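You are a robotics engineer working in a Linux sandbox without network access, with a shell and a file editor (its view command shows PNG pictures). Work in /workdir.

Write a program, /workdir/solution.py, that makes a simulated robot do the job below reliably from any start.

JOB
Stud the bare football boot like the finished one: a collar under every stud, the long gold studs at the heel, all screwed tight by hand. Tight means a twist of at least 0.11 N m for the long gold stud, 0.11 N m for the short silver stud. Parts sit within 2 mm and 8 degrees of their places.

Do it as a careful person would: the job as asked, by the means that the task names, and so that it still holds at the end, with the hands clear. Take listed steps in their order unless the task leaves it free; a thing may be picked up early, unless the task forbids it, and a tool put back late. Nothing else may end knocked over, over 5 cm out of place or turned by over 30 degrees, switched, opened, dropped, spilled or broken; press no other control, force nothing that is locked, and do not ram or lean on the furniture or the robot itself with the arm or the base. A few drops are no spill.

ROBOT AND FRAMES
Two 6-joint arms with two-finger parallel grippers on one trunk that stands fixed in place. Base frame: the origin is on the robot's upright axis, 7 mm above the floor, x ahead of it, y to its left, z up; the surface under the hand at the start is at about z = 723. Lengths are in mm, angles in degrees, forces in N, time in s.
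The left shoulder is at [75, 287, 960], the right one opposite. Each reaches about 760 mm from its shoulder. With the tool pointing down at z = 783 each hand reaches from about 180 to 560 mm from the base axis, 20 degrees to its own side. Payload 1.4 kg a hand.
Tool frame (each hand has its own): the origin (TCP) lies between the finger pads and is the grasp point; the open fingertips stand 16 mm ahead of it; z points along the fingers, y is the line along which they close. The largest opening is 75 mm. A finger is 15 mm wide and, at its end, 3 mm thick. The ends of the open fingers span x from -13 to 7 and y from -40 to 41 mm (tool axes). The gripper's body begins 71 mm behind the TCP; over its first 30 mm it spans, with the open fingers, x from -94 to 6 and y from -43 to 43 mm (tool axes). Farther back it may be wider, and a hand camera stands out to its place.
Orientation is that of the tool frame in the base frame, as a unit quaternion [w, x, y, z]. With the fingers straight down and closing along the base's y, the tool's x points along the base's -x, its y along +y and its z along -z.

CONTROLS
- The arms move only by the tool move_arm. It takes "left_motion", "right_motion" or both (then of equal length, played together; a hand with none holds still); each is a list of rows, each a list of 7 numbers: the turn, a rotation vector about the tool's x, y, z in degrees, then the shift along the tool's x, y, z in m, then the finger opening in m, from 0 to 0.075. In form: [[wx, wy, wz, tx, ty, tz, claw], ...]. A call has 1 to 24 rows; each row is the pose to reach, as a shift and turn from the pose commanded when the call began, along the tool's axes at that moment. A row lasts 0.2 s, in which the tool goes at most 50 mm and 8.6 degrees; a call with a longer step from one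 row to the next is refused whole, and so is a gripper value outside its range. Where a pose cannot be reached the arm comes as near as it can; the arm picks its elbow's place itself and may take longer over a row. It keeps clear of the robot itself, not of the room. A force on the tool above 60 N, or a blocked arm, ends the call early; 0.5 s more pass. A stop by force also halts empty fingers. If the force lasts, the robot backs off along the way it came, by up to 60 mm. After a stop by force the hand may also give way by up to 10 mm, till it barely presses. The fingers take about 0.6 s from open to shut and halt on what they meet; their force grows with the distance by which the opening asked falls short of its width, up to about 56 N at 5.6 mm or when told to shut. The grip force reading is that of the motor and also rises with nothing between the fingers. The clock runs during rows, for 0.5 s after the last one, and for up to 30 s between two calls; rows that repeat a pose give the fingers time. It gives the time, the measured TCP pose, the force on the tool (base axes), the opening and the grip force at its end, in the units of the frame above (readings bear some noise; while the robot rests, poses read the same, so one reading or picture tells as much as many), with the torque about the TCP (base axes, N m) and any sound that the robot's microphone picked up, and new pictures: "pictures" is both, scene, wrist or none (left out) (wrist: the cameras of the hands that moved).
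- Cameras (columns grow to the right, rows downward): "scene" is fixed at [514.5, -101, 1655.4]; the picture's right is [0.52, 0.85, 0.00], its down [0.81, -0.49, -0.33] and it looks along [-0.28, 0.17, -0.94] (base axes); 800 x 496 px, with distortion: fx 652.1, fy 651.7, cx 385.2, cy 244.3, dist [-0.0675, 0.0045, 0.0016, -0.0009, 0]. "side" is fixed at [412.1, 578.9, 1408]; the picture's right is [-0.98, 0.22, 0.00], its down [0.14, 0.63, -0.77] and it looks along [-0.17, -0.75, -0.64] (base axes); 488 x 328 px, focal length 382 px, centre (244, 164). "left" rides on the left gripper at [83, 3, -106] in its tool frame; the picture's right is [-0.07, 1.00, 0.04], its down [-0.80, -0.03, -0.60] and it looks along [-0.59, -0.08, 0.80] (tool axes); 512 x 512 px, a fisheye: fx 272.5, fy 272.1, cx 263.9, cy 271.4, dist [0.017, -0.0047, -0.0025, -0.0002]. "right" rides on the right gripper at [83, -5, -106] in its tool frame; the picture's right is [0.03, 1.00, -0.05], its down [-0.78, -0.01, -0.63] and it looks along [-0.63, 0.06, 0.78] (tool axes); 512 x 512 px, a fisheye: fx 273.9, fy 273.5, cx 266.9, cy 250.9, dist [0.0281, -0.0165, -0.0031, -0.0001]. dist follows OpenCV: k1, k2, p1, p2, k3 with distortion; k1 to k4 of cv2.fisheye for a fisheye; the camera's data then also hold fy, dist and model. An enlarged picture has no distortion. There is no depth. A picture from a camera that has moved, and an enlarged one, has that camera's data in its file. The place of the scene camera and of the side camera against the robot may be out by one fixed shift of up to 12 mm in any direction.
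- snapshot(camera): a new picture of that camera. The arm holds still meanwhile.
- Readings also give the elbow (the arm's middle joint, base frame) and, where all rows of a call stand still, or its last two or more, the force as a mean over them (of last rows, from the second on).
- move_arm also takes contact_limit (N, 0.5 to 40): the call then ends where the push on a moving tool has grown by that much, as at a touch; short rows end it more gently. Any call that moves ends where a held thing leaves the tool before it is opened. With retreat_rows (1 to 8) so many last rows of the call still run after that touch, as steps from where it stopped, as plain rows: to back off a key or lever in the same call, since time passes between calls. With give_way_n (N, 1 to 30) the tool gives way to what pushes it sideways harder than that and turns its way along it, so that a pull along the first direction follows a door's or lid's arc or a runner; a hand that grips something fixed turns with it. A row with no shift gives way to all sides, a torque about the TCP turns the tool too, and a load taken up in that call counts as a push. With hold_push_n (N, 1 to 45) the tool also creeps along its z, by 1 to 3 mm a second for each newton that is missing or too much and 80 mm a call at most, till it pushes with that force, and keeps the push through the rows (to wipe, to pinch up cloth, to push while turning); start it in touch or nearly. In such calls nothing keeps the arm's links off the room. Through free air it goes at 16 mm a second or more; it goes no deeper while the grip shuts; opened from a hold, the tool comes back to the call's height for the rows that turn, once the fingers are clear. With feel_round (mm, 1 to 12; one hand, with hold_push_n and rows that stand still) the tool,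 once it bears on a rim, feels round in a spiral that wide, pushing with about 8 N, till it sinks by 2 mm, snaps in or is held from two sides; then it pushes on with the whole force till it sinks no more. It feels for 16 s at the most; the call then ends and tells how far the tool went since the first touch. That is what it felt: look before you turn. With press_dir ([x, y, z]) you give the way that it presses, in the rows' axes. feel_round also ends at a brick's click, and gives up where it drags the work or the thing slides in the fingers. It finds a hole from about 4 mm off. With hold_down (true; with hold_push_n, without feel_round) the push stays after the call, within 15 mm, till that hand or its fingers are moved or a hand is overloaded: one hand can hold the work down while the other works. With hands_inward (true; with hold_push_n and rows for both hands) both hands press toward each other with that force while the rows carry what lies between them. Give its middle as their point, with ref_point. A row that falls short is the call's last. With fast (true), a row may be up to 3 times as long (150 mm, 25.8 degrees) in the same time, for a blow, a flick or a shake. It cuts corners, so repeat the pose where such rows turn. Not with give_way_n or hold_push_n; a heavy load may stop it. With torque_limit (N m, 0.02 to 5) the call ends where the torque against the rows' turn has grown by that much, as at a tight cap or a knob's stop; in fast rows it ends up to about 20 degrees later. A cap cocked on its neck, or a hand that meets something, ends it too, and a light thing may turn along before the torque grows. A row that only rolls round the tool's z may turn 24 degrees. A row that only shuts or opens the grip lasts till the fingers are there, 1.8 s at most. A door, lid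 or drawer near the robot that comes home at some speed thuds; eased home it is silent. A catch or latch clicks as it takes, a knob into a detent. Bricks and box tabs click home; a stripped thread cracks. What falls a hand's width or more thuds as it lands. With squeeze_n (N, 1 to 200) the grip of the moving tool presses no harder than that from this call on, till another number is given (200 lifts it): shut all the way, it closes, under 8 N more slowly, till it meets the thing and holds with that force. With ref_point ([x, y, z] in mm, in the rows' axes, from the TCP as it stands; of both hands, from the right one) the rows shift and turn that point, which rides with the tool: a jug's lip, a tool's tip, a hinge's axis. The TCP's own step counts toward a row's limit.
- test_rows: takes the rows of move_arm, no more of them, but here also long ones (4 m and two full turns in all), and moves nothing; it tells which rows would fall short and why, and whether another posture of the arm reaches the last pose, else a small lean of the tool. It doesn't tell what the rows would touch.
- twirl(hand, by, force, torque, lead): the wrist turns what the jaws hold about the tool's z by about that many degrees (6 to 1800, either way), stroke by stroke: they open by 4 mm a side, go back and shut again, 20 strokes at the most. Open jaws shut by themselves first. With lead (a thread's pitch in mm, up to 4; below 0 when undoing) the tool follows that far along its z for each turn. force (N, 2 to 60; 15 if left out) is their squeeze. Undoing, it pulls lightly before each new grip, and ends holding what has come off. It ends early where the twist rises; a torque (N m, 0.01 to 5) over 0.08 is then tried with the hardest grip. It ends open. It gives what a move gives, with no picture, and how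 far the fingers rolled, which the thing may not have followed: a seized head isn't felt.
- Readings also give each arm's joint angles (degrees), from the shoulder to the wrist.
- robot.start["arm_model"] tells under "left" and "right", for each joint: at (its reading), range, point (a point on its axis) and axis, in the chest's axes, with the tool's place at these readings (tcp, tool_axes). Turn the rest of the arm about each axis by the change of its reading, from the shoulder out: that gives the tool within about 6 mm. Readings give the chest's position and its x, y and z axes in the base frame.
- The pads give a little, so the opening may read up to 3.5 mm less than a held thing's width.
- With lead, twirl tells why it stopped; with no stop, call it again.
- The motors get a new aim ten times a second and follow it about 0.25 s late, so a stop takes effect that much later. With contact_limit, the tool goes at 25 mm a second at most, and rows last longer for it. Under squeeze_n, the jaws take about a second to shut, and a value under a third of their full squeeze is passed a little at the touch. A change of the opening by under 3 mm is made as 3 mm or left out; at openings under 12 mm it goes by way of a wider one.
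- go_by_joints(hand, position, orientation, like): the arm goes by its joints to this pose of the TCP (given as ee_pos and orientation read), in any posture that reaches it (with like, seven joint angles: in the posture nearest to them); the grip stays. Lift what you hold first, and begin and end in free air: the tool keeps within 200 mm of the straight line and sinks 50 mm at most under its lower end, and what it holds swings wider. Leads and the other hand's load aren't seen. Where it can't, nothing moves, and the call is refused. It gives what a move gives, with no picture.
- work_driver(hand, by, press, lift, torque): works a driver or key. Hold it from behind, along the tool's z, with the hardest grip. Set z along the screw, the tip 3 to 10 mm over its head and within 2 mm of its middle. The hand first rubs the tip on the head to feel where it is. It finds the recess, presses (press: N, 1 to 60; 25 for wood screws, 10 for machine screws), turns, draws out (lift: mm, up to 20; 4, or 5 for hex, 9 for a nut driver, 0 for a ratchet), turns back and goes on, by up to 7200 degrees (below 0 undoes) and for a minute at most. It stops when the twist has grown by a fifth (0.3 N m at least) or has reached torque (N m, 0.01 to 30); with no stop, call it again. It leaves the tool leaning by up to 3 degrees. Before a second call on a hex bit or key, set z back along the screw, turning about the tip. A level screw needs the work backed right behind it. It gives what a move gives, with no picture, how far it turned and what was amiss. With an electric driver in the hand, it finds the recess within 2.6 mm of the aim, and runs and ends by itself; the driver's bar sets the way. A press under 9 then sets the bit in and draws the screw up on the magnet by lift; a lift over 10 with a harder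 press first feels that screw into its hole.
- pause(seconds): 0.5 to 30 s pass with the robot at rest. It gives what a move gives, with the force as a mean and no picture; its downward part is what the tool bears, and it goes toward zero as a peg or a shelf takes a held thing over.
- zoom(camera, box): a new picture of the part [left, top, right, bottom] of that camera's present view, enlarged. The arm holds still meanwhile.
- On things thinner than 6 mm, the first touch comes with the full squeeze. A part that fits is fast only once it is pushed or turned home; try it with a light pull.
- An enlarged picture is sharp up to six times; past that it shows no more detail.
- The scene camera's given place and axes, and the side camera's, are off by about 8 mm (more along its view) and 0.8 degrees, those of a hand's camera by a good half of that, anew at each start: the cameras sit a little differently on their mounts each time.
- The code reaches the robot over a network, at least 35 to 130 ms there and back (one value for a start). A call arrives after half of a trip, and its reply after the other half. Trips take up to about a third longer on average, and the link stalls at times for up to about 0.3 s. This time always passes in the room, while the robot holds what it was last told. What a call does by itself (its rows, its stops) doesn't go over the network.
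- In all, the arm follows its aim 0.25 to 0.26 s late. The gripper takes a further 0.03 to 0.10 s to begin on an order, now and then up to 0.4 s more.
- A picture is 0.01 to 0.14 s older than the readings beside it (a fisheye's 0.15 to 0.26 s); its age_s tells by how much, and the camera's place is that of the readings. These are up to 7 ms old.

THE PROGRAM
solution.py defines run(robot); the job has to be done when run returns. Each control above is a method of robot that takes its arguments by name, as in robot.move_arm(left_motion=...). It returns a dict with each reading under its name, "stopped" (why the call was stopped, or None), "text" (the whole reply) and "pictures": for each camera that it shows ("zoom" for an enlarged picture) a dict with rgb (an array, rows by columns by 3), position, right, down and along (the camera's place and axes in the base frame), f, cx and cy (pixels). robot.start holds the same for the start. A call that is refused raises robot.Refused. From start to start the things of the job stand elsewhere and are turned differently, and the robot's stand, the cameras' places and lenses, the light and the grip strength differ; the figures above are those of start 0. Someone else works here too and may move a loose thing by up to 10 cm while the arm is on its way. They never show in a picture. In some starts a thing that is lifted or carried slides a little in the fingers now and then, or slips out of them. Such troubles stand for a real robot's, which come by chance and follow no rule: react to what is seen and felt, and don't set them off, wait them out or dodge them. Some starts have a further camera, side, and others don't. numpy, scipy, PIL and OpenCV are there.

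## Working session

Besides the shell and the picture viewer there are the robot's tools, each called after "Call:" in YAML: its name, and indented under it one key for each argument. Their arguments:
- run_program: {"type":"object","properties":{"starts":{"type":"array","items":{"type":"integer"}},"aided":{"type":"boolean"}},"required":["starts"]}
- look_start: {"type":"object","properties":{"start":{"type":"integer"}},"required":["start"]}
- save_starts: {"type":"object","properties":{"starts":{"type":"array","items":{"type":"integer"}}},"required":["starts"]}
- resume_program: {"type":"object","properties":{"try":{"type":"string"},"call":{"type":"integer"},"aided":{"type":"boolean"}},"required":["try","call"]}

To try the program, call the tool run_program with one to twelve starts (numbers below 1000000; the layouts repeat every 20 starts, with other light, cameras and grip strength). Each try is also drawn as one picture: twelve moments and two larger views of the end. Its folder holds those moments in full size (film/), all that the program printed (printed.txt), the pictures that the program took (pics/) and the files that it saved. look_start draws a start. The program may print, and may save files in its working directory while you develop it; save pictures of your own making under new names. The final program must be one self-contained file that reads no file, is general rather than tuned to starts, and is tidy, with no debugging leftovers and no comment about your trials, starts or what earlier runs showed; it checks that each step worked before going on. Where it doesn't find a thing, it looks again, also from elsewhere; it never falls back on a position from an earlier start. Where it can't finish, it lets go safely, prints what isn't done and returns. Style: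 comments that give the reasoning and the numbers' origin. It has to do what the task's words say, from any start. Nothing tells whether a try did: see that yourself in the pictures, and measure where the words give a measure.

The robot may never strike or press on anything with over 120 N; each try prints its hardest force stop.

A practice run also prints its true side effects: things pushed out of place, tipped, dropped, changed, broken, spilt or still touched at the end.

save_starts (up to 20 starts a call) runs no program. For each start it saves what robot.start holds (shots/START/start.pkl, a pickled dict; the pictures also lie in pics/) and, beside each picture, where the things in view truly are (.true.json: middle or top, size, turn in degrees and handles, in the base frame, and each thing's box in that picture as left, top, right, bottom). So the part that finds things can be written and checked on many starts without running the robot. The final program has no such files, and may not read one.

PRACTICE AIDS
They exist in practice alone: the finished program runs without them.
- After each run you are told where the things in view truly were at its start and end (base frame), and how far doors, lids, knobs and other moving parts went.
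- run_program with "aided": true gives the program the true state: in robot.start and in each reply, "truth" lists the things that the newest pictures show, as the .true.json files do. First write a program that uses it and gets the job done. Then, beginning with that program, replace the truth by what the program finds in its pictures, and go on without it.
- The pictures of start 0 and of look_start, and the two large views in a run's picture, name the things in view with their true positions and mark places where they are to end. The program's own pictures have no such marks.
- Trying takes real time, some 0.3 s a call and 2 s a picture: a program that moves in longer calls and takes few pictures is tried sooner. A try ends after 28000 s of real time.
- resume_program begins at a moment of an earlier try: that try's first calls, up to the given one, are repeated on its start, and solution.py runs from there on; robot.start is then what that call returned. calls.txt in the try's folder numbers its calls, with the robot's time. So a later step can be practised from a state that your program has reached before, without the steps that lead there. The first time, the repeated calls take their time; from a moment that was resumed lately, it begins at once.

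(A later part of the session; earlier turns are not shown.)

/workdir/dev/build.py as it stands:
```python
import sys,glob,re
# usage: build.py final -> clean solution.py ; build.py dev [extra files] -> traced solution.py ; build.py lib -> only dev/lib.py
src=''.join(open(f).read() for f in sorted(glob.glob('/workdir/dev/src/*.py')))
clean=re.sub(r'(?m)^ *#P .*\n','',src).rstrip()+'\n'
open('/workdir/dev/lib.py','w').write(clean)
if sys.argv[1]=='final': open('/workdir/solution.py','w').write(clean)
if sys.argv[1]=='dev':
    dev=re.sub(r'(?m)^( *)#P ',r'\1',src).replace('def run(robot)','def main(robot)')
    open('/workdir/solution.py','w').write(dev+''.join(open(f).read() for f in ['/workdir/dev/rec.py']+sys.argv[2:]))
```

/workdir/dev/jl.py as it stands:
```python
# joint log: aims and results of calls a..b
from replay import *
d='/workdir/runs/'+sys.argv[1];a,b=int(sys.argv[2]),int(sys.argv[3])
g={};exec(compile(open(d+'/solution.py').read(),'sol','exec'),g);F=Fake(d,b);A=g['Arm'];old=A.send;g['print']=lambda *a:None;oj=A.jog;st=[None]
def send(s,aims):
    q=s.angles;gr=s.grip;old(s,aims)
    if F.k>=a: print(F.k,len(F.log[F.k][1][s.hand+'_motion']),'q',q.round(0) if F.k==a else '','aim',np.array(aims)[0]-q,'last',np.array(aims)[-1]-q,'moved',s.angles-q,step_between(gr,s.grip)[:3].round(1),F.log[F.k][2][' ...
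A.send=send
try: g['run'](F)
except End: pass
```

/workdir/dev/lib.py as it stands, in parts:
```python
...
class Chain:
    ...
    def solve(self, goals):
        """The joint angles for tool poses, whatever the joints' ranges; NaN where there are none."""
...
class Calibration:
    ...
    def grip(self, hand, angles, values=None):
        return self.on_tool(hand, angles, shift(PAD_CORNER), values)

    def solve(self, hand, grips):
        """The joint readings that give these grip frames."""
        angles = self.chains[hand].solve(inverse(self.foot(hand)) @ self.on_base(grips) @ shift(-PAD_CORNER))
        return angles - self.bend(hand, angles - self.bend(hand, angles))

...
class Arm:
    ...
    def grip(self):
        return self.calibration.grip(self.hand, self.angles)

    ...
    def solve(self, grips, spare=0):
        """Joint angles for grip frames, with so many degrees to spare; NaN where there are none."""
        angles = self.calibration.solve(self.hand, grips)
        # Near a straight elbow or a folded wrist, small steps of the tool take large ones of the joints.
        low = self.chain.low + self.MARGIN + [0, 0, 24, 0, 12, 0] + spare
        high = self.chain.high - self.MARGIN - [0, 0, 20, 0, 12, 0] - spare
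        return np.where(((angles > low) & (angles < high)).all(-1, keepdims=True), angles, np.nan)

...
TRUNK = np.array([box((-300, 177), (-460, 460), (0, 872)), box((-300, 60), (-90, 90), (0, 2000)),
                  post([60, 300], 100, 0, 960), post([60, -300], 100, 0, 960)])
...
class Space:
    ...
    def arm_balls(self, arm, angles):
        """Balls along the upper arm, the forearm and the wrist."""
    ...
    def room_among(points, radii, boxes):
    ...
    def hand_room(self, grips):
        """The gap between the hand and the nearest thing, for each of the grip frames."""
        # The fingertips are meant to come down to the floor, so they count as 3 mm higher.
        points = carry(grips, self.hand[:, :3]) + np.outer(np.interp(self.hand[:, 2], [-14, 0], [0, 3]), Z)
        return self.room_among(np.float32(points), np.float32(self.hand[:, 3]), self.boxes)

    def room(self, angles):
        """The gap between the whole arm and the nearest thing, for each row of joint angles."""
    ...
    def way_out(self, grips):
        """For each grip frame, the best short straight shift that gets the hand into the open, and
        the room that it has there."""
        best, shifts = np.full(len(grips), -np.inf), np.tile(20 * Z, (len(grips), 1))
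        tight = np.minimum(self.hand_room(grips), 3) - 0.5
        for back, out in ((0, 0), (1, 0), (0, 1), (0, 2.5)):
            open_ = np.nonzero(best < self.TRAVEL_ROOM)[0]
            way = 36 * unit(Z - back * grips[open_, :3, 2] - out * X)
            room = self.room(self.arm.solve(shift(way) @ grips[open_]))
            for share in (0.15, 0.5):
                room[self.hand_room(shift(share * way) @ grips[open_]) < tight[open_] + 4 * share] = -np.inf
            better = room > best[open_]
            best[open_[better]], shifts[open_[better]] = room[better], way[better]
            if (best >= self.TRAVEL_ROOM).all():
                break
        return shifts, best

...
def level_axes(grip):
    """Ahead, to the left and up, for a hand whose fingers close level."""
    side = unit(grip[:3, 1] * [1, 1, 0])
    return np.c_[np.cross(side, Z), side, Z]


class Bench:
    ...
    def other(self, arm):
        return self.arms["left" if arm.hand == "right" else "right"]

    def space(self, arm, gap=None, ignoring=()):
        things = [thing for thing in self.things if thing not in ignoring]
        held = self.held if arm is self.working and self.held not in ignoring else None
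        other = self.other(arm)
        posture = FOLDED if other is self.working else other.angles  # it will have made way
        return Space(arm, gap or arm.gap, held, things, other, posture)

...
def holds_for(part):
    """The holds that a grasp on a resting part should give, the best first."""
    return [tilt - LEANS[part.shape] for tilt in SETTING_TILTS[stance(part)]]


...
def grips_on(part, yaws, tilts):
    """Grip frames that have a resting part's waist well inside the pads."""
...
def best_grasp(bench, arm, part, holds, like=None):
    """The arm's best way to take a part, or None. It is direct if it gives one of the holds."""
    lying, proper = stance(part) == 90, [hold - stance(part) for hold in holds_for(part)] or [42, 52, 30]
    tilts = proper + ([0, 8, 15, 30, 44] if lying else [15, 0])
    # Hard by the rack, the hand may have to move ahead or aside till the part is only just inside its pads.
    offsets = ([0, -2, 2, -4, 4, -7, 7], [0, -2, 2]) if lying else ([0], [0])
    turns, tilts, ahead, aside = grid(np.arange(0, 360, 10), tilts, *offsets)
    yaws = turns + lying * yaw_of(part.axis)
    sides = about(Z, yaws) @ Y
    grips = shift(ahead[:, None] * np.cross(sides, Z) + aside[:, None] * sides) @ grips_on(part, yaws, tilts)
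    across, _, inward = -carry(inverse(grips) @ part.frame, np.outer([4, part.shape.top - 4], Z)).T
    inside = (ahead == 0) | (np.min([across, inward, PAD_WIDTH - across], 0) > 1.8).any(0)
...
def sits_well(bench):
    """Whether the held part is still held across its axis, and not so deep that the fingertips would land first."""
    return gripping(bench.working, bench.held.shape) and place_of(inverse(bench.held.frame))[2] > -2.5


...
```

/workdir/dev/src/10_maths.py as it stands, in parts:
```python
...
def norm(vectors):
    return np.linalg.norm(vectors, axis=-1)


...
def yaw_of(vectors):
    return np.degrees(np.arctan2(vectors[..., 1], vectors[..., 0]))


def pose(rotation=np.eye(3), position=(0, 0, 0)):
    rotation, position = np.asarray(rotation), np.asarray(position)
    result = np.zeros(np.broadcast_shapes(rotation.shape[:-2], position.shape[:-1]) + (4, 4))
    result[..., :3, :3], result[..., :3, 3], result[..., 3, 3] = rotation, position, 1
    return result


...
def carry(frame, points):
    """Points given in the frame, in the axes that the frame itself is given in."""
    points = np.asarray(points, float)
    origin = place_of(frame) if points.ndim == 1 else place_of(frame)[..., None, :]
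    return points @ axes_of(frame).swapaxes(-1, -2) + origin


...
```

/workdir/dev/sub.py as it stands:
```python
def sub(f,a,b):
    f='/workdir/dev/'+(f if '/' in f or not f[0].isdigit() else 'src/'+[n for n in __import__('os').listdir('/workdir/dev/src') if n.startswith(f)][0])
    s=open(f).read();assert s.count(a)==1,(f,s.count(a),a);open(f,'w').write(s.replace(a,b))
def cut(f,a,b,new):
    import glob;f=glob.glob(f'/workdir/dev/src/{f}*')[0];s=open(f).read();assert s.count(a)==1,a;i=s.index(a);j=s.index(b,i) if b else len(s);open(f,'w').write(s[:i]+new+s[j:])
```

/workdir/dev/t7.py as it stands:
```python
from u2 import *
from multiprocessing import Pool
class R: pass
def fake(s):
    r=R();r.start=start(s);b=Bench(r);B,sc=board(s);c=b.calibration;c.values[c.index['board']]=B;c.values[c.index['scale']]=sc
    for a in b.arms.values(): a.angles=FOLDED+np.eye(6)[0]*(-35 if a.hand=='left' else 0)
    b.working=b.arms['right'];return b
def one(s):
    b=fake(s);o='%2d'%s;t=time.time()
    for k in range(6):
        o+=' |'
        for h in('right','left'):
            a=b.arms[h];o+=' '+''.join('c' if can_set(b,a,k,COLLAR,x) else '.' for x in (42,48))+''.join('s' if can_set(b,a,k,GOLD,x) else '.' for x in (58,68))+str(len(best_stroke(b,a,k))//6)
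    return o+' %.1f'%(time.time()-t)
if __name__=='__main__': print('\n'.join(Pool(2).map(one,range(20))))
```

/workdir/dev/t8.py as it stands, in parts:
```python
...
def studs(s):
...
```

```bash
cd /workdir && cat dev/src/40_chain.py dev/src/45_calibration.py
```

```text
# ---------------------------------------------------------------------------------------------
# The arms' kinematics
# ---------------------------------------------------------------------------------------------

JOINTS = [0, 1, 3, 4, 5, 6]  # the third of the seven readings belongs to no joint


class Chain:
    """An arm as its model and its readings describe it, in the base frame."""

    def __init__(self, model, chest):
        self.zero = np.array(model["at"])[JOINTS]
        self.low, self.high = np.array(model["range"])[JOINTS].T
        self.points = np.array(model["point"])[JOINTS] + chest
        self.axes = unit(np.array(model["axis"])[JOINTS])
        self.tool = pose(turn(turn_of(np.array(model["tool_axes"]).T)), np.array(model["tcp"]) + chest)
        # Each joint as a 4 x 4 twist, for which Rodrigues' formula holds as for a plain turn.
        self.twists = np.zeros((6, 4, 4))
        self.twists[:, :3, :3] = np.cross(np.eye(3), self.axes[:, None])
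        self.twists[:, :3, 3] = np.cross(self.points, self.axes)

    def links(self, angles):
        """The tool's pose, and a point on each joint's axis and that axis' direction."""
        turned = np.radians(angles - self.zero)[..., None, None]
        moves = np.eye(4) + np.sin(turned) * self.twists + (1 - np.cos(turned)) * (self.twists @ self.twists)
        for joint in range(1, 6):
            moves[..., joint, :, :] = moves[..., joint - 1, :, :] @ moves[..., joint, :, :]
        points = (axes_of(moves) @ self.points[..., None])[..., 0] + place_of(moves)
        return moves[..., 5, :, :] @ self.tool, points, (axes_of(moves) @ self.axes[..., None])[..., 0]

    def forward(self, angles):
        return self.links(angles)[0]

    def slopes(self, angles, point=(0, 0, 0)):
        """The tool's pose, and the step of a point of the tool for a degree of each joint (columns)."""
        tool, points, axes = self.links(angles)
        levers = np.radians(np.cross(axes, carry(tool, point)[..., None, :] - points))
        return tool, np.concatenate([levers, axes], axis=-1).swapaxes(-1, -2)

    def solve(self, goals):
        """The joint angles for tool poses, whatever the joints' ranges; NaN where there are none."""
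        angles = np.zeros(goals.shape[:-2] + (6,)) + [0, 45, 75, 30, 90, 0]  # elbow up, wrist straight
        angles[..., 0] = yaw_of(place_of(goals) - self.points[0]) * self.axes[0, 2]
        weight = np.array([1, 1, 1, 4, 4, 4])  # a degree at the wrist moves the fingers by 4 mm
        for _ in range(18):
            tool, slopes = self.slopes(angles)
            error, slopes = step_between(tool, goals) * weight, slopes * weight[:, None]
            normal = slopes.swapaxes(-1, -2) @ slopes + 1e-3 * np.eye(6)
            step = np.linalg.solve(normal, slopes.swapaxes(-1, -2) @ error[..., None])[..., 0]
            step /= np.maximum(1, np.abs(step).max(-1, keepdims=True) / 25)
            angles = np.clip(angles + step, self.low - 5, self.high + 5)
        return np.where(norm(error)[..., None] < 0.02, angles, np.nan)

    def load(self, angles):
        """The torque of the arm's weight on each joint in N m. Rough masses do: it is only scaled."""
        tool, points, axes = self.links(angles)
        ends = np.concatenate([points, carry(tool, [-40, 0, -50])[..., None, :]], axis=-2)
        middles = (ends[..., :-1, :] + ends[..., 1:, :]) / 2
        borne = np.triu(np.ones((6, 6))) * [0, 1.5, 1.0, 0.5, 0.4, 0.75] * 9.81e-3
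        levers = borne @ middles - borne.sum(1)[:, None] * points
        return (np.cross(levers, -Z) * axes).sum(-1)


# ---------------------------------------------------------------------------------------------
# Calibration: where the board, the cameras and the fingers truly are
# ---------------------------------------------------------------------------------------------

HANDS = ("left", "right")
PAD_CORNER = np.array([5.5, 0, 15])  # the fingertips' corner on the camera's side: the grip frame's origin


class Calibration:
    """A Kalman filter over all that lies between the motors' readings and the pictures.

    Every sighting of a known mark improves it. What it cannot foresee (the gears' play) is kept
    as a slack of each joint that is forgotten as that joint moves on.
    """

    SLACK = np.array([0.09, 0.05, 0.06, 0.09, 0.12, 0.14])  # the scatter left in a fit of many views

    def __init__(self, start):
        chest = np.round(start["chest position"])  # the trunk is fixed; the fraction is noise
        self.chains = {hand: Chain(start["arm_model"][hand], chest) for hand in HANDS}
        self.mounts = {name: Picture(start["pictures"][name]).reported for name in (*HANDS, "scene")}
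        # Means and standard deviations; those of the cameras and joints follow the robot's description.
        priors = {"board": ([460, 0, 738, 0, 0, 0], [100, 100, 10, 0.4, 0.4, 20]), "scale": ([1], [0.03]),
                  "boot": ([0] * 3, [0.1, 0.1, 0.03]), "scene": ([0] * 6, [10, 10, 12, 0.8, 0.8, 0.8])}
        for hand in HANDS:
            self.mounts[hand] = inverse(self.chains[hand].tool) @ self.mounts[hand]
            priors[hand] = ([0] * 6, [4, 4, 4, 0.5, 0.5, 0.5])
            priors[hand, "foot"] = ([0] * 6, [1, 1, 1, 0.4, 0.4, 0.1])
            priors[hand, "zero"] = ([0] * 6, [2] * 6)
            priors[hand, "sag"] = ([0, 0.035, 0.04, 0.3, 0.15, 0], [0.01, 0.03, 0.05, 0.15, 0.15, 0.15])
            priors[hand, "slack"] = ([0] * 6, self.SLACK)
        ends = np.cumsum([len(mean) for mean, _ in priors.values()])
        self.index = {key: np.arange(end - len(priors[key][0]), end) for key, end in zip(priors, ends)}
        self.values, doubts = (np.concatenate(column).astype(float) for column in zip(*priors.values()))
        self.spread = np.diag(doubts ** 2)
        self.prior = self.lessons = None
        self.begin_survey()

    def get(self, key, values=None):
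        return (self.values if values is None else values)[..., self.index[key]]

    @property
    def scale(self):
        return self.get("scale")[0]

    def on_board(self, frame, values=None):
        """A pose of the base frame, in the board's frame."""
        local = inverse(nudge(pose(), self.get("board", values))) @ frame
        return pose(axes_of(local), place_of(local) / self.get("scale", values))

    def on_base(self, frame):
        return nudge(pose(), self.get("board")) @ pose(axes_of(frame), place_of(frame) * self.scale)

    def boot(self, values=None):
        """How the bare boot's stand, which is loose, has slid and turned on the board."""
        middle = SOCKETS.mean(0)
        return nudge(shift(middle), self.get("boot", values) @ np.eye(6)[[0, 1, 5]]) @ shift(-middle)

    def bend(self, hand, angles, values=None):
        """How far each joint truly stands beyond its reading."""
        return (self.get((hand, "zero"), values) + self.get((hand, "slack"), values)
                + self.get((hand, "sag"), values) * self.chains[hand].load(angles))

    def foot(self, hand, values=None):
        """How the whole arm is out of place, about its shoulder."""
        shoulder = self.chains[hand].points[0]
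        return nudge(shift(shoulder), self.get((hand, "foot"), values)) @ shift(-shoulder)

    def on_tool(self, hand, angles, frame, values=None):
        """Where a frame that rides on the tool is at these joint angles."""
        tool = self.chains[hand].forward(angles + self.bend(hand, angles, values))
        return self.on_board(self.foot(hand, values) @ tool @ frame, values)

    def grip(self, hand, angles, values=None):
        return self.on_tool(hand, angles, shift(PAD_CORNER), values)

    def solve(self, hand, grips):
        """The joint readings that give these grip frames."""
        angles = self.chains[hand].solve(inverse(self.foot(hand)) @ self.on_base(grips) @ shift(-PAD_CORNER))
        return angles - self.bend(hand, angles - self.bend(hand, angles))

    def camera(self, name, angles=None, values=None):
        mount = self.mounts[name] @ nudge(pose(), self.get(name, values))
        return self.on_tool(name, angles, mount, values) if name in HANDS else self.on_board(mount, values)

    def doubt(self, name, angles, point, on_boot=False):
        """The standard deviation of a point's place, as seen from that camera."""
        probes = self.values + 1e-3 * np.vstack([np.zeros(len(self.values)), np.linalg.cholesky(self.spread).T])
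        slides = self.boot(probes) @ inverse(self.boot()) if on_boot else pose()
        seen = carry(inverse(self.camera(name, angles, probes)) @ slides, point)
        return 1e3 * np.linalg.norm(seen - seen[0])

    def moved(self, hand, travel):
        index, kept = self.index[hand, "slack"], np.exp(-np.abs(travel) / 2)
        self.values[index] *= kept
        self.spread[index] *= kept[:, None]
        self.spread[:, index] *= kept
        self.spread[index, index] += self.SLACK ** 2 * (1.02 - kept ** 2)

    def loosen(self, body, distance):
        """Allows for the board or the boot having slid that far."""
        index = self.index[body][[0, 1, -1]]
        self.spread[index, index] += np.square([distance, distance, distance / (2 if body == "boot" else 5)])

    def begin_survey(self):
        if self.lessons is None:
            self.prior, self.lessons = (self.values.copy(), self.spread.copy()), []

    def end_survey(self, hand):
        """Takes the scale and that camera's mount as known. The many close views that follow share
        their small errors, and would only wear these down."""
        index = np.r_[self.index["scale"], self.index[hand]]
        self.spread -= 0.9999 * self.spread[:, index] @ np.linalg.solve(self.spread[index][:, index], self.spread[index])
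        self.lessons = None

    def learn(self, misfit):
        self.values, self.spread = refine(misfit, self.values, self.spread)
        if self.lessons is None:
            return
        # The first pictures are weighed at poor guesses, so all are weighed anew at the best one.
        self.lessons.append(misfit)
        best, (self.values, self.spread) = self.values, map(np.copy, self.prior)
        for lesson in self.lessons:
            for hand in HANDS:
                self.moved(hand, np.full(6, 90.0))
            self.values, self.spread = refine(lesson, self.values, self.spread, best, rounds=1)

    def learn_marks(self, name, angles, picture, points, pixels, errors, on_boot=False):
        """Takes in that these points show at these pixels, give or take the errors."""
        at_first = carry(inverse(self.boot()), points)

        def misfit(rows):
            places = np.where(np.c_[on_boot], carry(self.boot(rows), at_first), points)
            off = picture.pixels(places, self.camera(name, angles, rows)) - pixels
            return (off / errors[:, None]).reshape(len(rows), -1)

        self.learn(misfit)
        picture.frame = self.camera(name, angles)

    def learn_distance(self, name, angles, picture, point, distance):
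        """Takes in how far a point of the boot is from the camera. Seen from the level of the sole, the marks'
        directions can put it 4 mm out, and do so look after look; so this is weighed heavily enough to prevail."""
        at_first = carry(inverse(self.boot()), point)

        def misfit(rows):
            ways = carry(self.boot(rows), at_first) - place_of(self.camera(name, angles, rows))
            return (norm(ways)[:, None] - distance) / 0.15

        self.learn(misfit)
        picture.frame = self.camera(name, angles)

    def learn_fingers(self, hand, picture, points, pixels):
        """Takes in that these points of the grip frame show at these pixels of the hand's own camera."""
        def misfit(rows):
            eyes = shift(-PAD_CORNER) @ self.mounts[hand] @ nudge(pose(), self.get(hand, rows))
            return (picture.pixels(points, eyes) - pixels).reshape(len(rows), -1) / 0.4

        self.learn(misfit)

    def find_board(self, name, angles, picture, collars):
        """Finds the board wherever it lies, by the pattern of its orange collars (their middles)."""
        picture.frame = self.camera(name, angles)
        # Gold and wood have under 1.5 times as much red as green; so has a collar in a bright, cool light.
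        matches = [match_pattern(picture, collars, picture.orange_spots(redness)) for redness in (1.5, 1.35)]
        score, guess, points, pixels = max(matches, key=lambda match: match[0])
        if score < 5.5:  # the six on their pegs will just do
            return False
        displaced = norm(carry(guess, points) - points).mean() > 3 * self.doubt(name, angles, points.mean(0))
        if displaced or self.lessons is not None:
            self.values[self.index["board"]] = step_between(pose(), self.on_base(guess))
            self.loosen("board", 30)
        self.learn_marks(name, angles, picture, points, pixels, 2 * picture.grain(points))
        return True


def match_pattern(picture, points, spots):
    """The turn and slide of the board that best brings its points onto spots of the picture. Gives about
    how many it brings there, that move, and the points and spots that it pairs."""
    best = (0.0, None, None, None)
    if len(spots) < 6:
        return best
    eye, rays = place_of(picture.frame), picture.rays(spots)
    # Each guess turns the board and slides it till one point lies on the ray of one spot.
    for yaw, point in itertools.product(range(-48, 49, 3), points):
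        hits = eye + rays * ((point[2] - eye[2]) / np.minimum(rays[:, 2:], -0.05))
        guesses = pose(about(Z, yaw), (hits - about(Z, yaw) @ point) * [1, 1, 0])
        sights = unit(carry(guesses, points) - eye)
        guess = ((sights @ rays.T).max(2) > np.cos(0.05)).sum(1).argmax()
        sight = sights[guess]
        for tolerance in (0.05, 0.03, 0.02):  # radians; the camera may be turned by some degrees
            nearest = (sight @ rays.T).argmax(1)
            gaps = norm(sight - rays[nearest])
            paired = (gaps < tolerance) & ((sight @ rays.T).argmax(0)[nearest] == np.arange(len(sight)))
            if paired.sum() < 5:
                break
            sight = Rotation.align_vectors(rays[nearest[paired]], sight[paired])[0].apply(sight)
        score = (1 - gaps[paired] / 0.04).sum()
        if score > best[0]:
            best = (score, guesses[guess], points[paired], spots[nearest[paired]])
    return best
```

```bash
cd /workdir && rm dev/state.py; cat > /tmp/a.py <<'E'
from t8 import *
s=2
b=fake(s);S=studs(s)
p=[p for p,c in S if abs(c[1]+269)<5][0];b.loose+=[p]
print('lims',b.arms['right'].chain.low,b.arms['right'].chain.high)
for h in ('right','left'):
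  arm=b.arms[h]
  print(h)
  for tilt in range(-36,50,6):
    turns=np.arange(0,360,10);yaws=turns+yaw_of(p.axis);g=grips_on(p,yaws,np.full(36,float(tilt)))
    sp=b.space(arm,33,[p]);hr=sp.hand_room(g);an=arm.solve(g,2);r=sp.room(an);wo=sp.way_out(g)[1]
    o=''
    for k in range(36):
        o+='h' if hr[k]<=1.5 else '.' if np.isnan(an[k,0]) else 'r' if r[k]<=1.5 else 'w' if wo[k]<=8 else '#'
    print('%4d'%tilt,o)
E
timeout 500 dev/py /tmp/a.py
```

```text
lims [-148.  -88.    2.  -88.    2. -118.] [173. 118. 175.  88. 178. 118.]
right
 -36 ..........hhhhhhhhhhhhhhhhhhrrr.....
 -30 ..........hhhhhhhhhhhhhhhhhrrr......
 -24 ..........hhhhhhhhhhhhhhhhhrrr......
 -18 ...........hhhhhhhrhhhhhhhwrr.......
 -12 ...........hhhhhh#rhhhhhhhrr........
  -6 ...........hhhhhh#rrhhhhhh..........
   0 ....................................
   6 ....................................
  12 ....................................
  18 ....................................
  24 ....................................
  30 ....................................
  36 ....................................
  42 ....................................
  48 ..hhhhhhh.....................hhh...
left
 -36 ..........hhhhhhhhhhhhhhhhhh........
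 -30 ..........hhhhhhhhhhhhhhhhh.........
 -24 ..........hhhhhhhhhhhhhhhhh.........
 -18 ...........hhhhhhh.hhhhhhh..........
 -12 ...........hhhhhh..hhhhhhh..........
  -6 ...........hhhhhh...hhhhhh..........
   0 ....................................
   6 ....................................
  12 ....................................
  18 ....................................
  24 ...........rr.......................
  30 ........rrrrrrrr....................
  36 .......rrrrrrrrrrr..................
  42 ......rrrrrrrrrrrr..................
  48 ..hhhhhhhrrrrrrrrr............hhh...
```

```bash
cd /workdir && cat > /tmp/a.py <<'E'
from t8 import *
s=2
b=fake(s);S=studs(s)
p=[p for p,c in S if abs(c[1]+269)<5][0];b.loose+=[p]
def parts(sp,an):
    self=sp;grips, limbs = self.calibration.grip(self.arm.hand, an), self.arm_balls(self.arm, an)
    coarse = self.hand[(self.hand[:, 3] > 8) | (self.hand[:, 2] == 0)]
    points = np.concatenate([limbs[..., :3], carry(grips, coarse[:, :3])], 1)
    radii = np.r_[limbs[0, :, 3], coarse[:, 3]]
    counted = np.r_[limbs[0, :, 3], coarse[:, 3] * (coarse[:, 0] < 0)]
    on_base = carry(self.calibration.on_base(pose()), points * self.calibration.scale)
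    to_other = norm(points[:, :, None] - self.other[:, :3]) - radii[:, None] - self.other[:, 3]
    to_own = norm(points[:, 8:, None] - points[:, None, :3]) - radii[8:, None] - 72
    return np.array([self.hand_room(grips), self.room_among(limbs[..., :3], limbs[0, :, 3], self.boxes)]+[self.room_among(on_base[:, 5:], counted[5:], TRUNK[k:k+1]) for k in range(4)]+[to_other.min((1, 2)) - 15, to_own.min((1, 2))]).T
for h,tilts,turns in (('right',(-24,-18,-12,-6,0,10),np.array([140,160,180,200,260,280,300])),('left',(20,30,42),np.array([80,110,140]))):
  arm=b.arms[h]
  for tilt in tilts:
    yaws=turns+yaw_of(p.axis);g=grips_on(p,yaws,np.full(len(yaws),float(tilt)))
    sp=b.space(arm,33,[p]);an=b.calibration.solve(h,g)
    for t,a,r in zip(turns,an,parts(sp,np.nan_to_num(an))):
        if np.isfinite(a[0]): print(h,tilt,t,a.round().astype(int),r.round().astype(int))
E
timeout 500 dev/py /tmp/a.py
```

```text
right -24 140 [-13  32 136  31  76  34] [ -4  40  28  60  60  47 471  57]
right -24 160 [ -6  35 130  37  80  23] [ -2  -2  32  60  60  45 467  47]
right -24 180 [  2  36 127  40  85  11] [  0 -34  31  60  60  38 458  40]
right -24 200 [ 11  37 125  42  90   0] [ -2 -40  31  60  60  36 444  38]
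right -24 260 [ 34  32 136  32 104 -33] [  1  55   8  60  60  47 377  56]
right -24 280 [ 42  28 143  25 108 -46] [  3  60 -11  60  60  29 356  68]
right -24 300 [ 48  24 153  15 111 -60] [  3  60 -48  60  60   9 348  67]
right -18 140 [-11  27 141  26  79  38] [ -3  38  22  60  60  41 468  56]
right -18 160 [ -4  29 136  31  82  25] [ -1   3  22  60  60  35 462  41]
right -18 180 [  3  31 133  34  86  13] [  3 -20  21  60  60  24 452  31]
right -18 200 [ 11  32 131  35  90   1] [ -2 -25  21  60  60  20 440  26]
right -18 260 [ 32  27 141  27 101 -37] [  3  55   5  60  60  42 386  55]
right -18 280 [ 38  23 147  20 104 -50] [  3  60 -11  60  60  24 371  71]
right -18 300 [ 44  19 156  12 106 -65] [  3  60 -46  60  60   8 365  57]
right -12 140 [ -8  22 146  21  82  41] [ -1  40  16  60  60  33 456  57]
right -12 160 [ -2  24 141  25  84  27] [ -1  13  12  60  60  26 454  38]
right -12 180 [  4  26 138  27  87  14] [  3  -3  11  60  60  10 446  24]
right -12 200 [ 11  26 137  28  90   1] [ -1  -7  11  60  60   4 437  18]
right -12 260 [ 29  22 145  22  98 -40] [  3  56   1  60  60  35 394  56]
right -12 280 [ 35  19 151  17 100 -55] [  3  60 -11  60  60  20 384  71]
right -12 300 [ 38  15 158  11 101 -71] [  3  60 -43  60  60   8 381  48]
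right -6 140 [ -5  17 150  17  86  45] [  0  45   6  60  60  27 444  61]
right -6 160 [  0  19 147  19  87  30] [  1  27   4  60  60  19 446  38]
right -6 180 [  5  20 144  21  88  15] [  3  17   3  60  60  -2 441  21]
right -6 200 [ 11  21 144  21  90   1] [  0  13   3  60  60 -11 433  13]
right -6 260 [ 26  17 150  17  94 -44] [  3  59  -2  60  60  28 403  59]
right -6 280 [ 30  15 154  14  95 -60] [  3  60 -11  60  60  16 396  61]
right -6 300 [ 33  11 159  10  96 -77] [  3  60 -40  60  60   8 395  41]
right 0 140 [  0  13 154  12  90  50] [  2  54  -3  60  60  19 432  62]
right 0 160 [  3  14 152  13  90  33] [  3  44  -3  60  60  14 440  41]
right 0 180 [  7  15 151  14  90  17] [  3  38  -3  60  60 -14 436  21]
right 0 200 [ 11  16 150  14  90   1] [  3  35  -3  60  60 -27 430  12]
right 0 260 [ 22  13 154  12  90 -48] [  3  60  -6  60  60  20 412  63]
right 0 280 [ 24  11 157  11  90 -66] [  3  60 -11  60  60  12 408  51]
right 0 300 [ 26   9 160  10  90 -84] [  3  60 -36  60  60   8 407  36]
right 10 140 [  8   7 160   7  98  57] [  3  60 -21  60  60   9 418  41]
right 10 160 [  9   7 160   5  96  38] [  3  60 -21  60  60  10 428  43]
right 10 180 [ 10   7 160   3  93  19] [  3  60 -21  60  60 -28 427  29]
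right 10 200 [ 11   7 160   2  90   1] [  3  60 -21  60  60 -49 426  20]
right 10 260 [ 14   7 160   7  82 -56] [  3  60 -12  60  60   9 423  41]
right 10 280 [ 15   7 160  10  80 -75] [  3  60 -11  60  60   8 423  39]
right 10 300 [ 15   7 160  14  80 -95] [  3  60 -30  60  60   8 423  35]
left 30 80 [ 71  73  41  41  72 -35] [  3  60 -16  60  60   3   5 268]
left 30 110 [73 67 54 28 87 -6] [  3  60 -17  58  60  10  20 257]
left 30 140 [ 76  70  49  33 103  23] [  3  60 -47  41  60  -8   7 265]
left 42 80 [ 68  64  66  16  64 -33] [  3  60  -8  60  60  17  28 261]
left 42 110 [73 59 78  1 85 -5] [  3  60 -20  51  60   9  39 252]
left 42 140 [ 78  60  73   7 108  21] [  3  60 -53  24  60 -19   1 257]
```

```bash
cd /workdir && cat > /tmp/e.py <<'E'
from sub import *
sub('85','[2] > -2.5','[2] > -4.5')
sub('80','([0, 8, 15, 30, 44] if lying','([-18, -10, 0, 8, 15, 30, 44] if lying')
sub('60','((0, 0), (1, 0), (0, 1), (0, 2.5))','((0, 0), (1, 0), (0, 1), (0, 2.5), (0, -1))')
sub('50','[0, 0, 20, 0, 12, 0]','[0, 0, 12, 0, 12, 0]')
E
dev/py /tmp/e.py; python3 dev/build.py lib; cat > /tmp/a.py <<'E'
from t8 import *
def f(a):
    s,d=a
    b=fake(s);S=studs(s)
    p=[p for p,c in S if abs(c[1]+269)<5][0];b.loose+=[p];b.calibration.values[:3]+=d
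    g=[best_grasp(b,b.arms[h],p,holds_for(p)) for h in('right','left')]
    return '%s %s'%(d,[x and (round(x.cost),int(x.gap),round((yaw_of(level_axes(x.grip)[:,0])-yaw_of(p.axis))%360),round(np.degrees(np.arcsin(-x.grip[2,0]))),x.arm.solve(x.grip).round()) for x in g])
print('\n'.join(Pool(2).map(f,[(2,d) for d in ([0,0,0],[0,0,10],[0,0,-10],[-5,0,0],[-10,0,0],[-20,0,0])])))
E
timeout 500 dev/py /tmp/a.py; grep -n "TRUNK\|test_rows" dev/e*.py dev/x*.py dev/t*.py | cut -c1-200
```

```text
[0, 0, 0] [(114, 29, 170, -10, array([  1.,  23., 142.,  24.,  86.,  21.])), (174, 33, 60, 44, array([ 66.,  73.,  45.,  38.,  51., -56.]))]
[0, 0, 10] [(114, 29, 170, -10, array([  1.,  21., 141.,  27.,  86.,  21.])), None]
[0, 0, -10] [(129, 29, 160, -18, array([ -4.,  31., 137.,  28.,  82.,  25.])), (174, 33, 60, 44, array([ 66.,  74.,  45.,  37.,  51., -56.]))]
[-5, 0, 0] [(114, 29, 170, -10, array([  1.,  23., 143.,  24.,  86.,  21.])), None]
[-10, 0, 0] [(125, 33, 160, -10, array([ -1.,  21., 146.,  22.,  85.,  29.])), None]
[-20, 0, 0] [(126, 29, 160, -10, array([ -1.,  20., 148.,  21.,  85.,  28.])), None]
dev/e7.py:9:        r=robot.test_rows(right_motion=rows.tolist());out.append((T,q[ok],r['text']))
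dev/t8.py:19:    if len(sys.argv)>1: lib.TRUNK[0]=box((-300,float(sys.argv[1])),(-460,460),(0,float(sys.argv[2])))
```

```bash
cd /workdir && dev/tr 038_start86 341 567 'look|settle'
```

```text
[341] fitted collar 22.55 [.15 -.03 -.49] [-1.81 -.26] free [. -.04 -.46]
[341] STEP 0 long gold stud time 452.70
[341] grasp right long gold stud [-11.39 -301.66 6.06] cost 108.71 gap 29 yaw -44.11 tilt 30.00 False
[345] examine long gold stud 46.50 [-.31 -.04 -.38] [-.72 .7 .02] [-.73 .69 .02]
[356] closed 12.71 24.70 [-.29 -.07 -.07 -.48 -.1 -.86]
[357] resting -59.60 30.40 277 77 right [66]
[357] aside [-35. -260. 1.88] 80.00
[368] grasp right long gold stud [-35.82 -256.96 7.88] cost 13.12 gap 29 yaw -100.67 tilt -24.00 True
[372] examine long gold stud 59.40 [.48 1.11 -2.22] [-.19 -.98 .01] [-.19 -.98 -.01]
[388] closed 12.71 25.00 [.41 .01 -.15 -.37 -.25 -.05]
[389] bring 0 long gold stud hold 66.31 run 7 corner [.21 . 12.56]
[393] fitted collar 54.15 [-.08 -.05 -.51] [.53 -.21] free [-.15 -.06 -.5]
[395] held [38.35 11.77] [1.32 -. 1.02 6.61 .37] gap 12.71
[395] off [-3.7 7.13 34.65]
[398] held [43.35 6.93] [1.28 .02 1.05 6.53 .3] gap 12.71
[398] off [-3.51 -4.32 7.57]
[402] held [40.5 19.34] [1.25 .04 1.07 6.61 .25] gap 12.71
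[402] trouble the long gold stud no longer sits well in the fingers
[403] SETBACK the long gold stud no longer sits well in the fingers
[403] STEP 0 long gold stud time 547.80
[425] found scene long gold stud [-45.8 -73.55 6.05] [.45 -.89 -.01] 58.10
[425] found scene short silver stud [-52.01 -312.18 -2.6] [-.97 -.24 -.] 51.85
[425] found scene short silver stud [-40.42 -203.89 6.07] [.77 .64 .01] 42.20
[425] found scene short silver stud [-161.15 25.7 -2.6] [.77 -.63 .03] 38.35
[425] found scene short silver stud [-48.21 -151.53 6.05] [-.15 .99 .01] 37.15
[425] resting 66.65 -23.35 143 85 right [63, 66]
[425] aside [-147. -380. -1.35] 100.00
[436] grasp right long gold stud [-148.55 -373.97 -2.22] cost 10.79 gap 29 yaw 100.88 tilt -27.00 True
[439] examine long gold stud 52.05 [.11 -.55 -.46] [-.19 .98 .02] [-.19 .98 -.]
[451] closed 12.71 24.60 [-.14 .13 .55 .15 -.03 .18]
[452] bring 0 long gold stud hold 63.14 run 7 corner [-1.13 . 12.81]
[456] fitted collar 50.15 [.04 -.1 -.5] [.56 -.16] free [.31 -.1 -.55]
[458] held [47.4] [.37 .03 .24 4.92 .07] gap 12.71
[458] off [-4.37 3.41 30.69]
[461] held [44.7 22.44] [.31 .04 .22 4.98 .15] gap 12.71
[461] off [-3.4 -.74 5.21]
[470] held [36.7 20.61] [.66 .05 .25 -.38 .02] gap 12.71
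[470] off [.05 -.79 8.51]
[473] held [47.55 21.89] [.76 -.02 .19 4.87 .16] gap 12.71
[473] off [.23 -.08 8.52]
[474] down [-.66 .68 -.45]
[475] turned [-1.42 -1.2 -2.53] 11.25
[476] pull [.37 -.18 2.13 .07 -.29 -.1] 11.25
[478] stroke right 7 60.00 49.56
[482] fitted long g 60.90 [.03 .03 12.71] [-.9 .08] free [.01 .03 12.71]
[484] closed 11.44 height 12.71 True 662.80
[485] ran [-1.3 -.82 -3.43] 11.44 -.03
[489] fitted long g 59.20 [.07 .01 12.53] [-.89 .03] free [.13 .01 12.55]
[499] closed 11.25 height 12.53 True 681.80
[500] ran [.34 -1.77 -.13] 11.25 .02
[504] fitted long g 60.50 [.01 .05 12.39] [-.71 .01] free [.15 .05 12.42]
[506] closed 11.44 height 12.39 True 692.70
[507] ran [-.52 -1.99 -.94] 11.44 -.04
[511] fitted long g 63.85 [.16 .03 12.31] [-1.39 -.02] free [.29 .02 12.34]
[512] closed 11.54 height 12.31 True 702.40
[513] ran [-.26 -1.65 -.82] 11.44 -.02
[517] fitted long g 59.00 [.01 .03 12.17] [-.83 -.03] free [.02 .03 12.17]
[519] closed 11.44 height 12.17 True 713.40
[520] ran [-.1 -1.85 -.8] 11.44 .06
[524] fitted long g 61.60 [.04 .15 11.45] [-.68 .01] free [.05 .15 11.45]
[525] closed 11.25 height 11.45 True 723.40
[526] ran [2.74 -3.09 4.76] 11.25 .00
[530] fitted long g 60.45 [-.12 .16 11.83] [-.17 .07] free [-.24 .16 11.82]
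[543] closed 11.44 height 11.83 True 745.60
[544] ran [-.02 -1.53 -.82] 11.44 .00
[548] fitted long g 60.35 [.6 -1.63 17.61] [-.74 .48] free [1.24 -1.64 17.72]
[567] closed .00 height 17.61 False 774.30
[567] SETBACK a long gold stud is not on its socket
[567] STEP 0 long gold stud time 774.30
```

```bash
cd /workdir && dev/tr 038_start86 567 810 'look|settle'; dev/tr 038_start86 780 808;  dev/tr 038_start86 1969 2000
```

```text
[567] closed .00 height 17.61 False 774.30
[567] SETBACK a long gold stud is not on its socket
[567] STEP 0 long gold stud time 774.30
[589] found scene long gold stud [-45.77 -73.57 6.06] [.45 -.89 -.] 58.75
[589] found scene short silver stud [-52.13 -312.15 -2.6] [-.97 -.24 -.] 49.85
[589] found scene short silver stud [-40.43 -203.9 6.07] [.77 .64 .01] 45.05
[589] found scene short silver stud [-161.09 25.66 -2.6] [.77 -.63 .03] 36.75
[589] found scene short silver stud [-48.19 -151.58 6.05] [-.15 .99 .01] 33.45
[589] grasp right long gold stud [-45.77 -73.57 6.06] cost 126.50 gap 33 yaw -43.23 tilt 30.00 False
[593] examine long gold stud 62.70 [-.38 .29 -.22] [.45 -.89 -.] [.45 -.89 -.01]
[614] closed 12.71 23.90 [-.67 -.36 .01 -.6 -.12 -.07]
[615] resting 120.50 30.50 293 48 right [63, 66]
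[615] aside [-91. -340. -6.75] -100.00
[625] grasp right long gold stud [-91.53 -339.74 -.62] cost 9.56 gap 29 yaw -100.03 tilt -27.00 True
[628] examine long gold stud 58.60 [1.2 -1.96 -2.16] [-.17 -.98 -.02] [-.18 -.98 -.]
[639] closed 12.71 25.30 [-.99 .08 -.49 .19 .25 -.52]
[640] bring 0 long gold stud hold 62.86 run 7 corner [-.08 . 12.75]
[644] fitted collar 34.70 [-.01 -.08 -.5] [.65 -.21] free [.07 -.08 -.52]
[646] held [37.4] [-.13 .03 2.04 4.99 .18] gap 12.71
[646] trouble the long gold stud no longer sits well in the fingers
[646] SETBACK the long gold stud no longer sits well in the fingers
[646] STEP 0 long gold stud time 892.80
[667] found scene short silver stud [-52.92 -308.42 6.07] [-.97 -.24 .] 49.60
[667] found scene short silver stud [-40.41 -203.9 6.08] [.77 .64 .01] 43.55
[667] found scene short silver stud [-161.04 25.66 -2.62] [.78 -.63 .03] 37.70
[667] found scene short silver stud [-48.18 -151.57 6.05] [-.15 .99 .01] 33.15
[667] resting 63.04 -26.96 108 85 right [63, 66]
[667] aside [-147. -380. -2.08] 100.00
[677] grasp right long gold stud [-147.63 -373.03 -1.28] cost 10.76 gap 29 yaw 100.39 tilt -27.00 True
[680] examine long gold stud 51.25 [-.28 -.67 -1.62] [-.18 .98 .02] [-.17 .99 -.]
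[692] closed 12.71 21.30 [.3 -.69 .31 1.08 .31 -.1]
[693] bring 0 long gold stud hold 64.12 run 7 corner [-.89 . 11.92]
[697] fitted collar 37.20 [.01 -.02 -.55] [.56 -.23] free [.13 -.02 -.58]
[699] held [32.85] [1.78 .06 .47 .41 -.34] gap 12.71
[699] trouble the long gold stud no longer sits well in the fingers
[699] SETBACK the long gold stud no longer sits well in the fingers
[699] STEP 0 long gold stud time 972.00
[720] found scene short silver stud [-52.14 -312.15 -2.6] [-.97 -.24 -.] 51.20
[720] found scene short silver stud [-40.43 -203.9 6.07] [.77 .63 .01] 45.05
[720] found scene short silver stud [-161.03 25.67 -2.6] [.77 -.63 .03] 37.60
[720] found scene short silver stud [-48.19 -151.58 6.05] [-.15 .99 .01] 33.30
[720] resting 63.77 -26.23 142 85 right [63, 66]
[720] aside [-147. -380. 1.4] 100.00
[729] grasp right long gold stud [-148.09 -373.11 -1.1] cost 10.72 gap 29 yaw 99.61 tilt -27.00 True
[732] examine long gold stud 51.90 [.04 -2.81 -1.77] [-.17 .99 .02] [-.17 .98 -.]
[742] closed 12.71 21.70 [.13 .25 .18 .68 .15 .31]
[743] bring 0 long gold stud hold 63.70 run 7 corner [-.76 . 12.87]
[747] fitted collar 35.85 [-. -.05 -.49] [.49 -.2] free [.09 -.06 -.51]
[749] held [35.65] [1.18 .05 .55 .51 -.21] gap 12.71
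[749] off [.57 5.94 36.97]
[752] held [16.7 12.11] [1.21 .05 .7 6.63 2.46] gap 12.71
[752] off [5.56 -.89 25.67]
[755] held [34. 11.98] [2.4 . .97 6.59 4.15] gap 12.71
[755] off [6.41 -.44 26.36]
[758] held [26.55 7.22 -2.85] [4.55 .01 1.18 6.34 2.08] gap 12.71
[758] trouble the long gold stud no longer sits well in the fingers
[758] SETBACK the long gold stud no longer sits well in the fingers
[758] STEP 0 long gold stud time 1060.80
[780] found scene short silver stud [-52.15 -312.15 -2.6] [-.97 -.24 -.] 51.70
[780] found scene short silver stud [-40.44 -203.91 6.08] [.77 .64 .01] 44.70
[780] found scene short silver stud [-161.02 25.69 -2.6] [.77 -.63 .03] 38.95
[780] found scene short silver stud [-48.18 -151.57 6.06] [-.16 .99 .01] 33.45
[780] resting 66.06 -23.94 170 84 right [63, 66]
[780] aside [-147. -380. 2.65] 100.00
[788] grasp right long gold stud [-148.18 -371.21 -2.13] cost 10.72 gap 29 yaw 99.79 tilt -27.00 True
[791] examine long gold stud 58.75 [-.67 -4.25 -.65] [-.17 .98 .04] [-.18 .98 -.01]
[808] SETBACK the fingers did not get down to their place
[808] STEP 1 short silver stud time 1136.70
[780] found scene short silver stud [-52.15 -312.15 -2.6] [-.97 -.24 -.] 51.70
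[780] found scene short silver stud [-40.44 -203.91 6.08] [.77 .64 .01] 44.70
[780] found scene short silver stud [-161.02 25.69 -2.6] [.77 -.63 .03] 38.95
[780] found scene short silver stud [-48.18 -151.57 6.06] [-.16 .99 .01] 33.45
[780] resting 66.06 -23.94 170 84 right [63, 66]
[780] aside [-147. -380. 2.65] 100.00
[784] look 4 missing 0 [.35 1.54 .1] boot [-.55 . -.09]
[786] settle 1 [-.15 -1.74 .29 -2.34 -.23 -.68]
[788] grasp right long gold stud [-148.18 -371.21 -2.13] cost 10.72 gap 29 yaw 99.79 tilt -27.00 True
[790] look 5 missing 0 [.03 .56 -.01] boot [-.56 .01 -.1]
[791] examine long gold stud 58.75 [-.67 -4.25 -.65] [-.17 .98 .04] [-.18 .98 -.01]
[793] look 4 missing 0 [.15 -1.57 -.94] boot [-.54 . -.09]
[794] settle 0 [.71 -.87 .82 -.45 .11 -.24]
[796] look 3 missing 0 [.32 -.44 -.44] boot [-.53 . -.09]
[800] settle 3 [-.05 -.24 .13 -.34 .46 .22]
[808] settle 7 [.77 4.42 -1.94 .31 .37 .64]
[808] SETBACK the fingers did not get down to their place
[808] STEP 1 short silver stud time 1136.70
[1969] STEP 4 short silver stud time 2770.00
[1969] grasp right short silver stud [-48.18 -151.48 6.06] cost 110.08 gap 25 yaw 98.91 tilt 8.00 False
[1973] look 8 missing 0 [1.19 -.94 -.28] boot [-.48 1.54 .]
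[1974] examine short silver stud 37.85 [-.09 -.49 -.26] [-.15 .99 .01] [-.14 .99 -.]
[1976] look 5 missing 0 [-.56 3.93 .11] boot [-.35 1.74 -.01]
[1980] settle 2 [-.05 .07 -.59 .32 -1.48 -.18]
[1982] look 5 missing 0 [.83 -3.6 -.21] boot [-.28 1.72 .]
[1991] settle 7 [.16 .18 .03 .03 1.61 1.11]
[1999] settle 7 [-.14 .72 -1.97 .43 1.75 .25]
[1999] SETBACK the fingers did not get down to their place
```

```bash
cd /workdir && dev/tr 038_start86 514 567; dev/tr 038_start86 744 758; dev/py dev/replay.py 038_start86 4 330 523 524 529 530 547 548 751 752 754 755 757 758; dev/py dev/jl.py 038_start86 524 552
```

```text
[516] look 7 missing -4 [.51 -1.33 -.28] boot [-.96 1.43 -.55]
[517] fitted long g 59.00 [.01 .03 12.17] [-.83 -.03] free [.02 .03 12.17]
[518] settle 1 [.08 .05 .26 -.08 .28 -.15]
[519] closed 11.44 height 12.17 True 713.40
[520] ran [-.1 -1.85 -.8] 11.44 .06
[523] look 7 missing -4 [-.04 -.87 -.96] boot [-.99 1.36 -.51]
[524] fitted long g 61.60 [.04 .15 11.45] [-.68 .01] free [.05 .15 11.45]
[524] settle 0 [-1.03 -.03 .19 .12 -.02 .21]
[525] closed 11.25 height 11.45 True 723.40
[526] ran [2.74 -3.09 4.76] 11.25 .00
[529] look 7 missing -4 [.56 -1.07 .28] boot [-1.06 1.26 -.5]
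[530] fitted long g 60.45 [-.12 .16 11.83] [-.17 .07] free [-.24 .16 11.82]
[542] settle 10 [.22 -.19 -.01 .01 .01 -.]
[543] closed 11.44 height 11.83 True 745.60
[544] ran [-.02 -1.53 -.82] 11.44 .00
[547] look 7 missing -4 [2.42 -1.3 4.58] boot [-1.01 1.24 -.58]
[548] fitted long g 60.35 [.6 -1.63 17.61] [-.74 .48] free [1.24 -1.64 17.72]
[566] settle 13 [-3.05 2.56 -14.85 .67 1.16 -.9]
[567] closed .00 height 17.61 False 774.30
[567] SETBACK a long gold stud is not on its socket
[567] STEP 0 long gold stud time 774.30
[746] look 5 missing -4 [-1.12 2.39 -.58] boot [-.63 -.15 -.14]
[747] fitted collar 35.85 [-. -.05 -.49] [.49 -.2] free [.09 -.06 -.51]
[748] look 4 missing -4 [.01 .05 .01] boot [-.66 -.02 -.25]
[749] held [35.65] [1.18 .05 .55 .51 -.21] gap 12.71
[749] off [.57 5.94 36.97]
[751] look 5 missing -4 [1.13 -.86 .4] boot [-1.01 .13 -.06]
[752] held [16.7 12.11] [1.21 .05 .7 6.63 2.46] gap 12.71
[752] off [5.56 -.89 25.67]
[754] look 5 missing -4 [1.12 -.83 .69] boot [-1.27 .19 .1]
[755] held [34. 11.98] [2.4 . .97 6.59 4.15] gap 12.71
[755] off [6.41 -.44 26.36]
[757] look 6 missing -4 [.18 -.08 .74] boot [-1.14 .29 .13]
[758] held [26.55 7.22 -2.85] [4.55 .01 1.18 6.34 2.08] gap 12.71
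[758] trouble the long gold stud no longer sits well in the fingers
[758] SETBACK the long gold stud no longer sits well in the fingers
[758] STEP 0 long gold stud time 1060.80
526 13 q  aim [ 1.32 -2.83  4.27 -2.79  3.91  2.96] last [13.02  0.26  1.16  0.64 61.62 40.74] moved [12.73 -0.48  1.17 -0.86 62.42 40.17] [ 1.9 -7.1 -0.7] 726.8
528 13 q  aim [-0.91 -2.65  2.6  -2.41 -3.39 -1.89] last [-12.89   0.35  -0.27   0.2  -62.44 -40.38] moved [-12.76  -0.03   1.08  -0.48 -62.08 -40.25] [-3.9  6.2 -5.9] 731.0
531 2 q  aim [ 0.02  0.02 -3.03  0.12 -0.13 -1.27] last [ 0.02  0.02 -0.44  0.12 -0.13 -0.1 ] moved [ 0.   -0.    0.   -0.   -0.01 -0.12] [ 0.1 -0.   0.1] 732.3
532 2 q  aim [ 0.02  0.02 -3.25  0.12 -0.13 -1.18] last [ 0.02  0.02 -0.43  0.12 -0.13 -0.07] moved [ 0.    0.01  0.    0.   -0.02  0.  ] [-0.  0. -0.] 733.3
533 2 q  aim [ 0.02  0.02 -3.49  0.12 -0.13 -1.41] last [ 0.02  0.02 -0.43  0.12 -0.13 -0.09] moved [ 0.    0.    0.01  0.    0.   -0.28] [ 0.2 -0.2 -0.1] 734.3
534 2 q  aim [ 0.02  0.02 -3.7   0.12 -0.13  1.74] last [ 0.02  0.02 -0.44  0.12 -0.13  0.05] moved [ 0.   -0.01  0.21 -0.07  0.    0.15] [-0.5 -0.  -1.2] 735.4
535 2 q  aim [ 0.02  0.02 -3.99  0.12 -0.13 -0.01] last [ 0.02  0.02 -0.52  0.12 -0.13 -0.01] moved [-0.05  0.    0.18  0.04  0.    0.  ] [-0.5 -0.7 -1.4] 736.4
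536 2 q  aim [ 0.02  0.02 -3.72  0.12 -0.13 -0.01] last [ 0.02  0.02 -0.44  0.12 -0.13 -0.01] moved [0.   0.   0.   0.01 0.   0.  ] [-0.  -0.  -0.1] 737.4
537 2 q  aim [ 0.02 -3.18 -0.31 -1.82 -0.13  2.13] last [ 0.02 -0.08 -0.31  0.03 -0.13  0.15] moved [-0.06  0.   -0.04  0.02  0.    0.21] [ 0.2 -0.5  0.3] 738.4
538 2 q  aim [ 0.02  0.02 -4.28  0.12 -1.69 -0.01] last [ 0.02  0.02 -0.6   0.12 -0.28 -0.01] moved [ 0.    0.   -1.21  0.   -0.27  0.  ] [3.2 1.5 8.9] 739.4
539 2 q  aim [ 0.02  0.02  1.78  0.12 -0.13 -0.01] last [ 0.02  0.02 -0.2   0.12 -0.13 -0.01] moved [ 0.   -0.04  1.32  0.   -0.03  0.  ] [-4.  -0.8 -8.9] 740.4
540 3 q  aim [ 0.02  3.24 -0.31  2.79 -0.13 -0.01] last [ 0.02  0.1  -0.31  0.31 -0.13 -0.01] moved [ 0.    0.15  0.02  0.59 -0.    0.  ] [-2.  -0.4 -3.5] 741.6
541 2 q  aim [ 0.02  0.02 -4.66  0.12 -0.13 -1.67] last [ 0.02  0.02 -0.76  0.12 -0.13 -0.18] moved [ 0.    0.05 -0.73  0.01  0.   -0.38] [2.4 0.3 4.6] 742.6
542 2 q  aim [ 0.02  0.02 -3.82 -2.19 -0.13  2.05] last [ 0.02  0.02 -0.5   0.01 -0.13  0.11] moved [ 0.    0.   -0.42 -0.09  0.    0.27] [1.4 0.5 3.2] 743.6
544 13 q  aim [ 1.35 -2.76  3.91 -2.64  3.91  3.06] last [13.14  0.66 -0.49  1.41 61.51 41.03] moved [12.99 -0.2   0.48 -0.21 61.98 40.47] [ 0.4 -3.3 -0.9] 748.8
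546 13 q  aim [-1.02 -2.56  1.71 -2.72 -2.94 -1.86] last [-13.03   0.38  -1.    -0.23 -62.19 -40.5 ] moved [-13.07   0.97  -0.72   0.2  -62.02 -40.65] [-0.8  3.6 -5.7] 753.0
549 2 q  aim [ 0.02 -0.03 -4.37  3.42 -2.05  0.01] last [ 0.02 -0.03 -0.76  0.43 -0.34  0.01] moved [ 0.    0.01  0.19  0.12 -0.29  0.  ] [-1.5  0.5 -1.6] 754.3
550 6 q  aim [ 0.02 -0.03 -1.83  1.7  -1.56  0.01] last [ 0.02 -0.03 -2.32  1.4  -0.64  0.01] moved [ 0.    0.08 -1.2   1.37 -0.68  0.  ] [-2.3  1.5  3.3] 756.1
551 2 q  aim [ 0.02 -0.03 -4.59  0.07 -0.14 -1.94] last [ 0.02 -0.03 -0.81  0.07 -0.14 -0.24] moved [ 0.    0.08 -2.11  0.11 -0.02 -0.39] [ 5.6  1.1 12.9] 757.1
552 2 q  aim [ 0.02 -0.03  1.61  0.07 -0.14  0.01] last [ 0.02 -0.03 -0.23  0.07 -0.14  0.01] moved [ 0.    0.02  0.26  0.    0.   -0.02] [-0.7 -0.2 -2.1] 758.1
```

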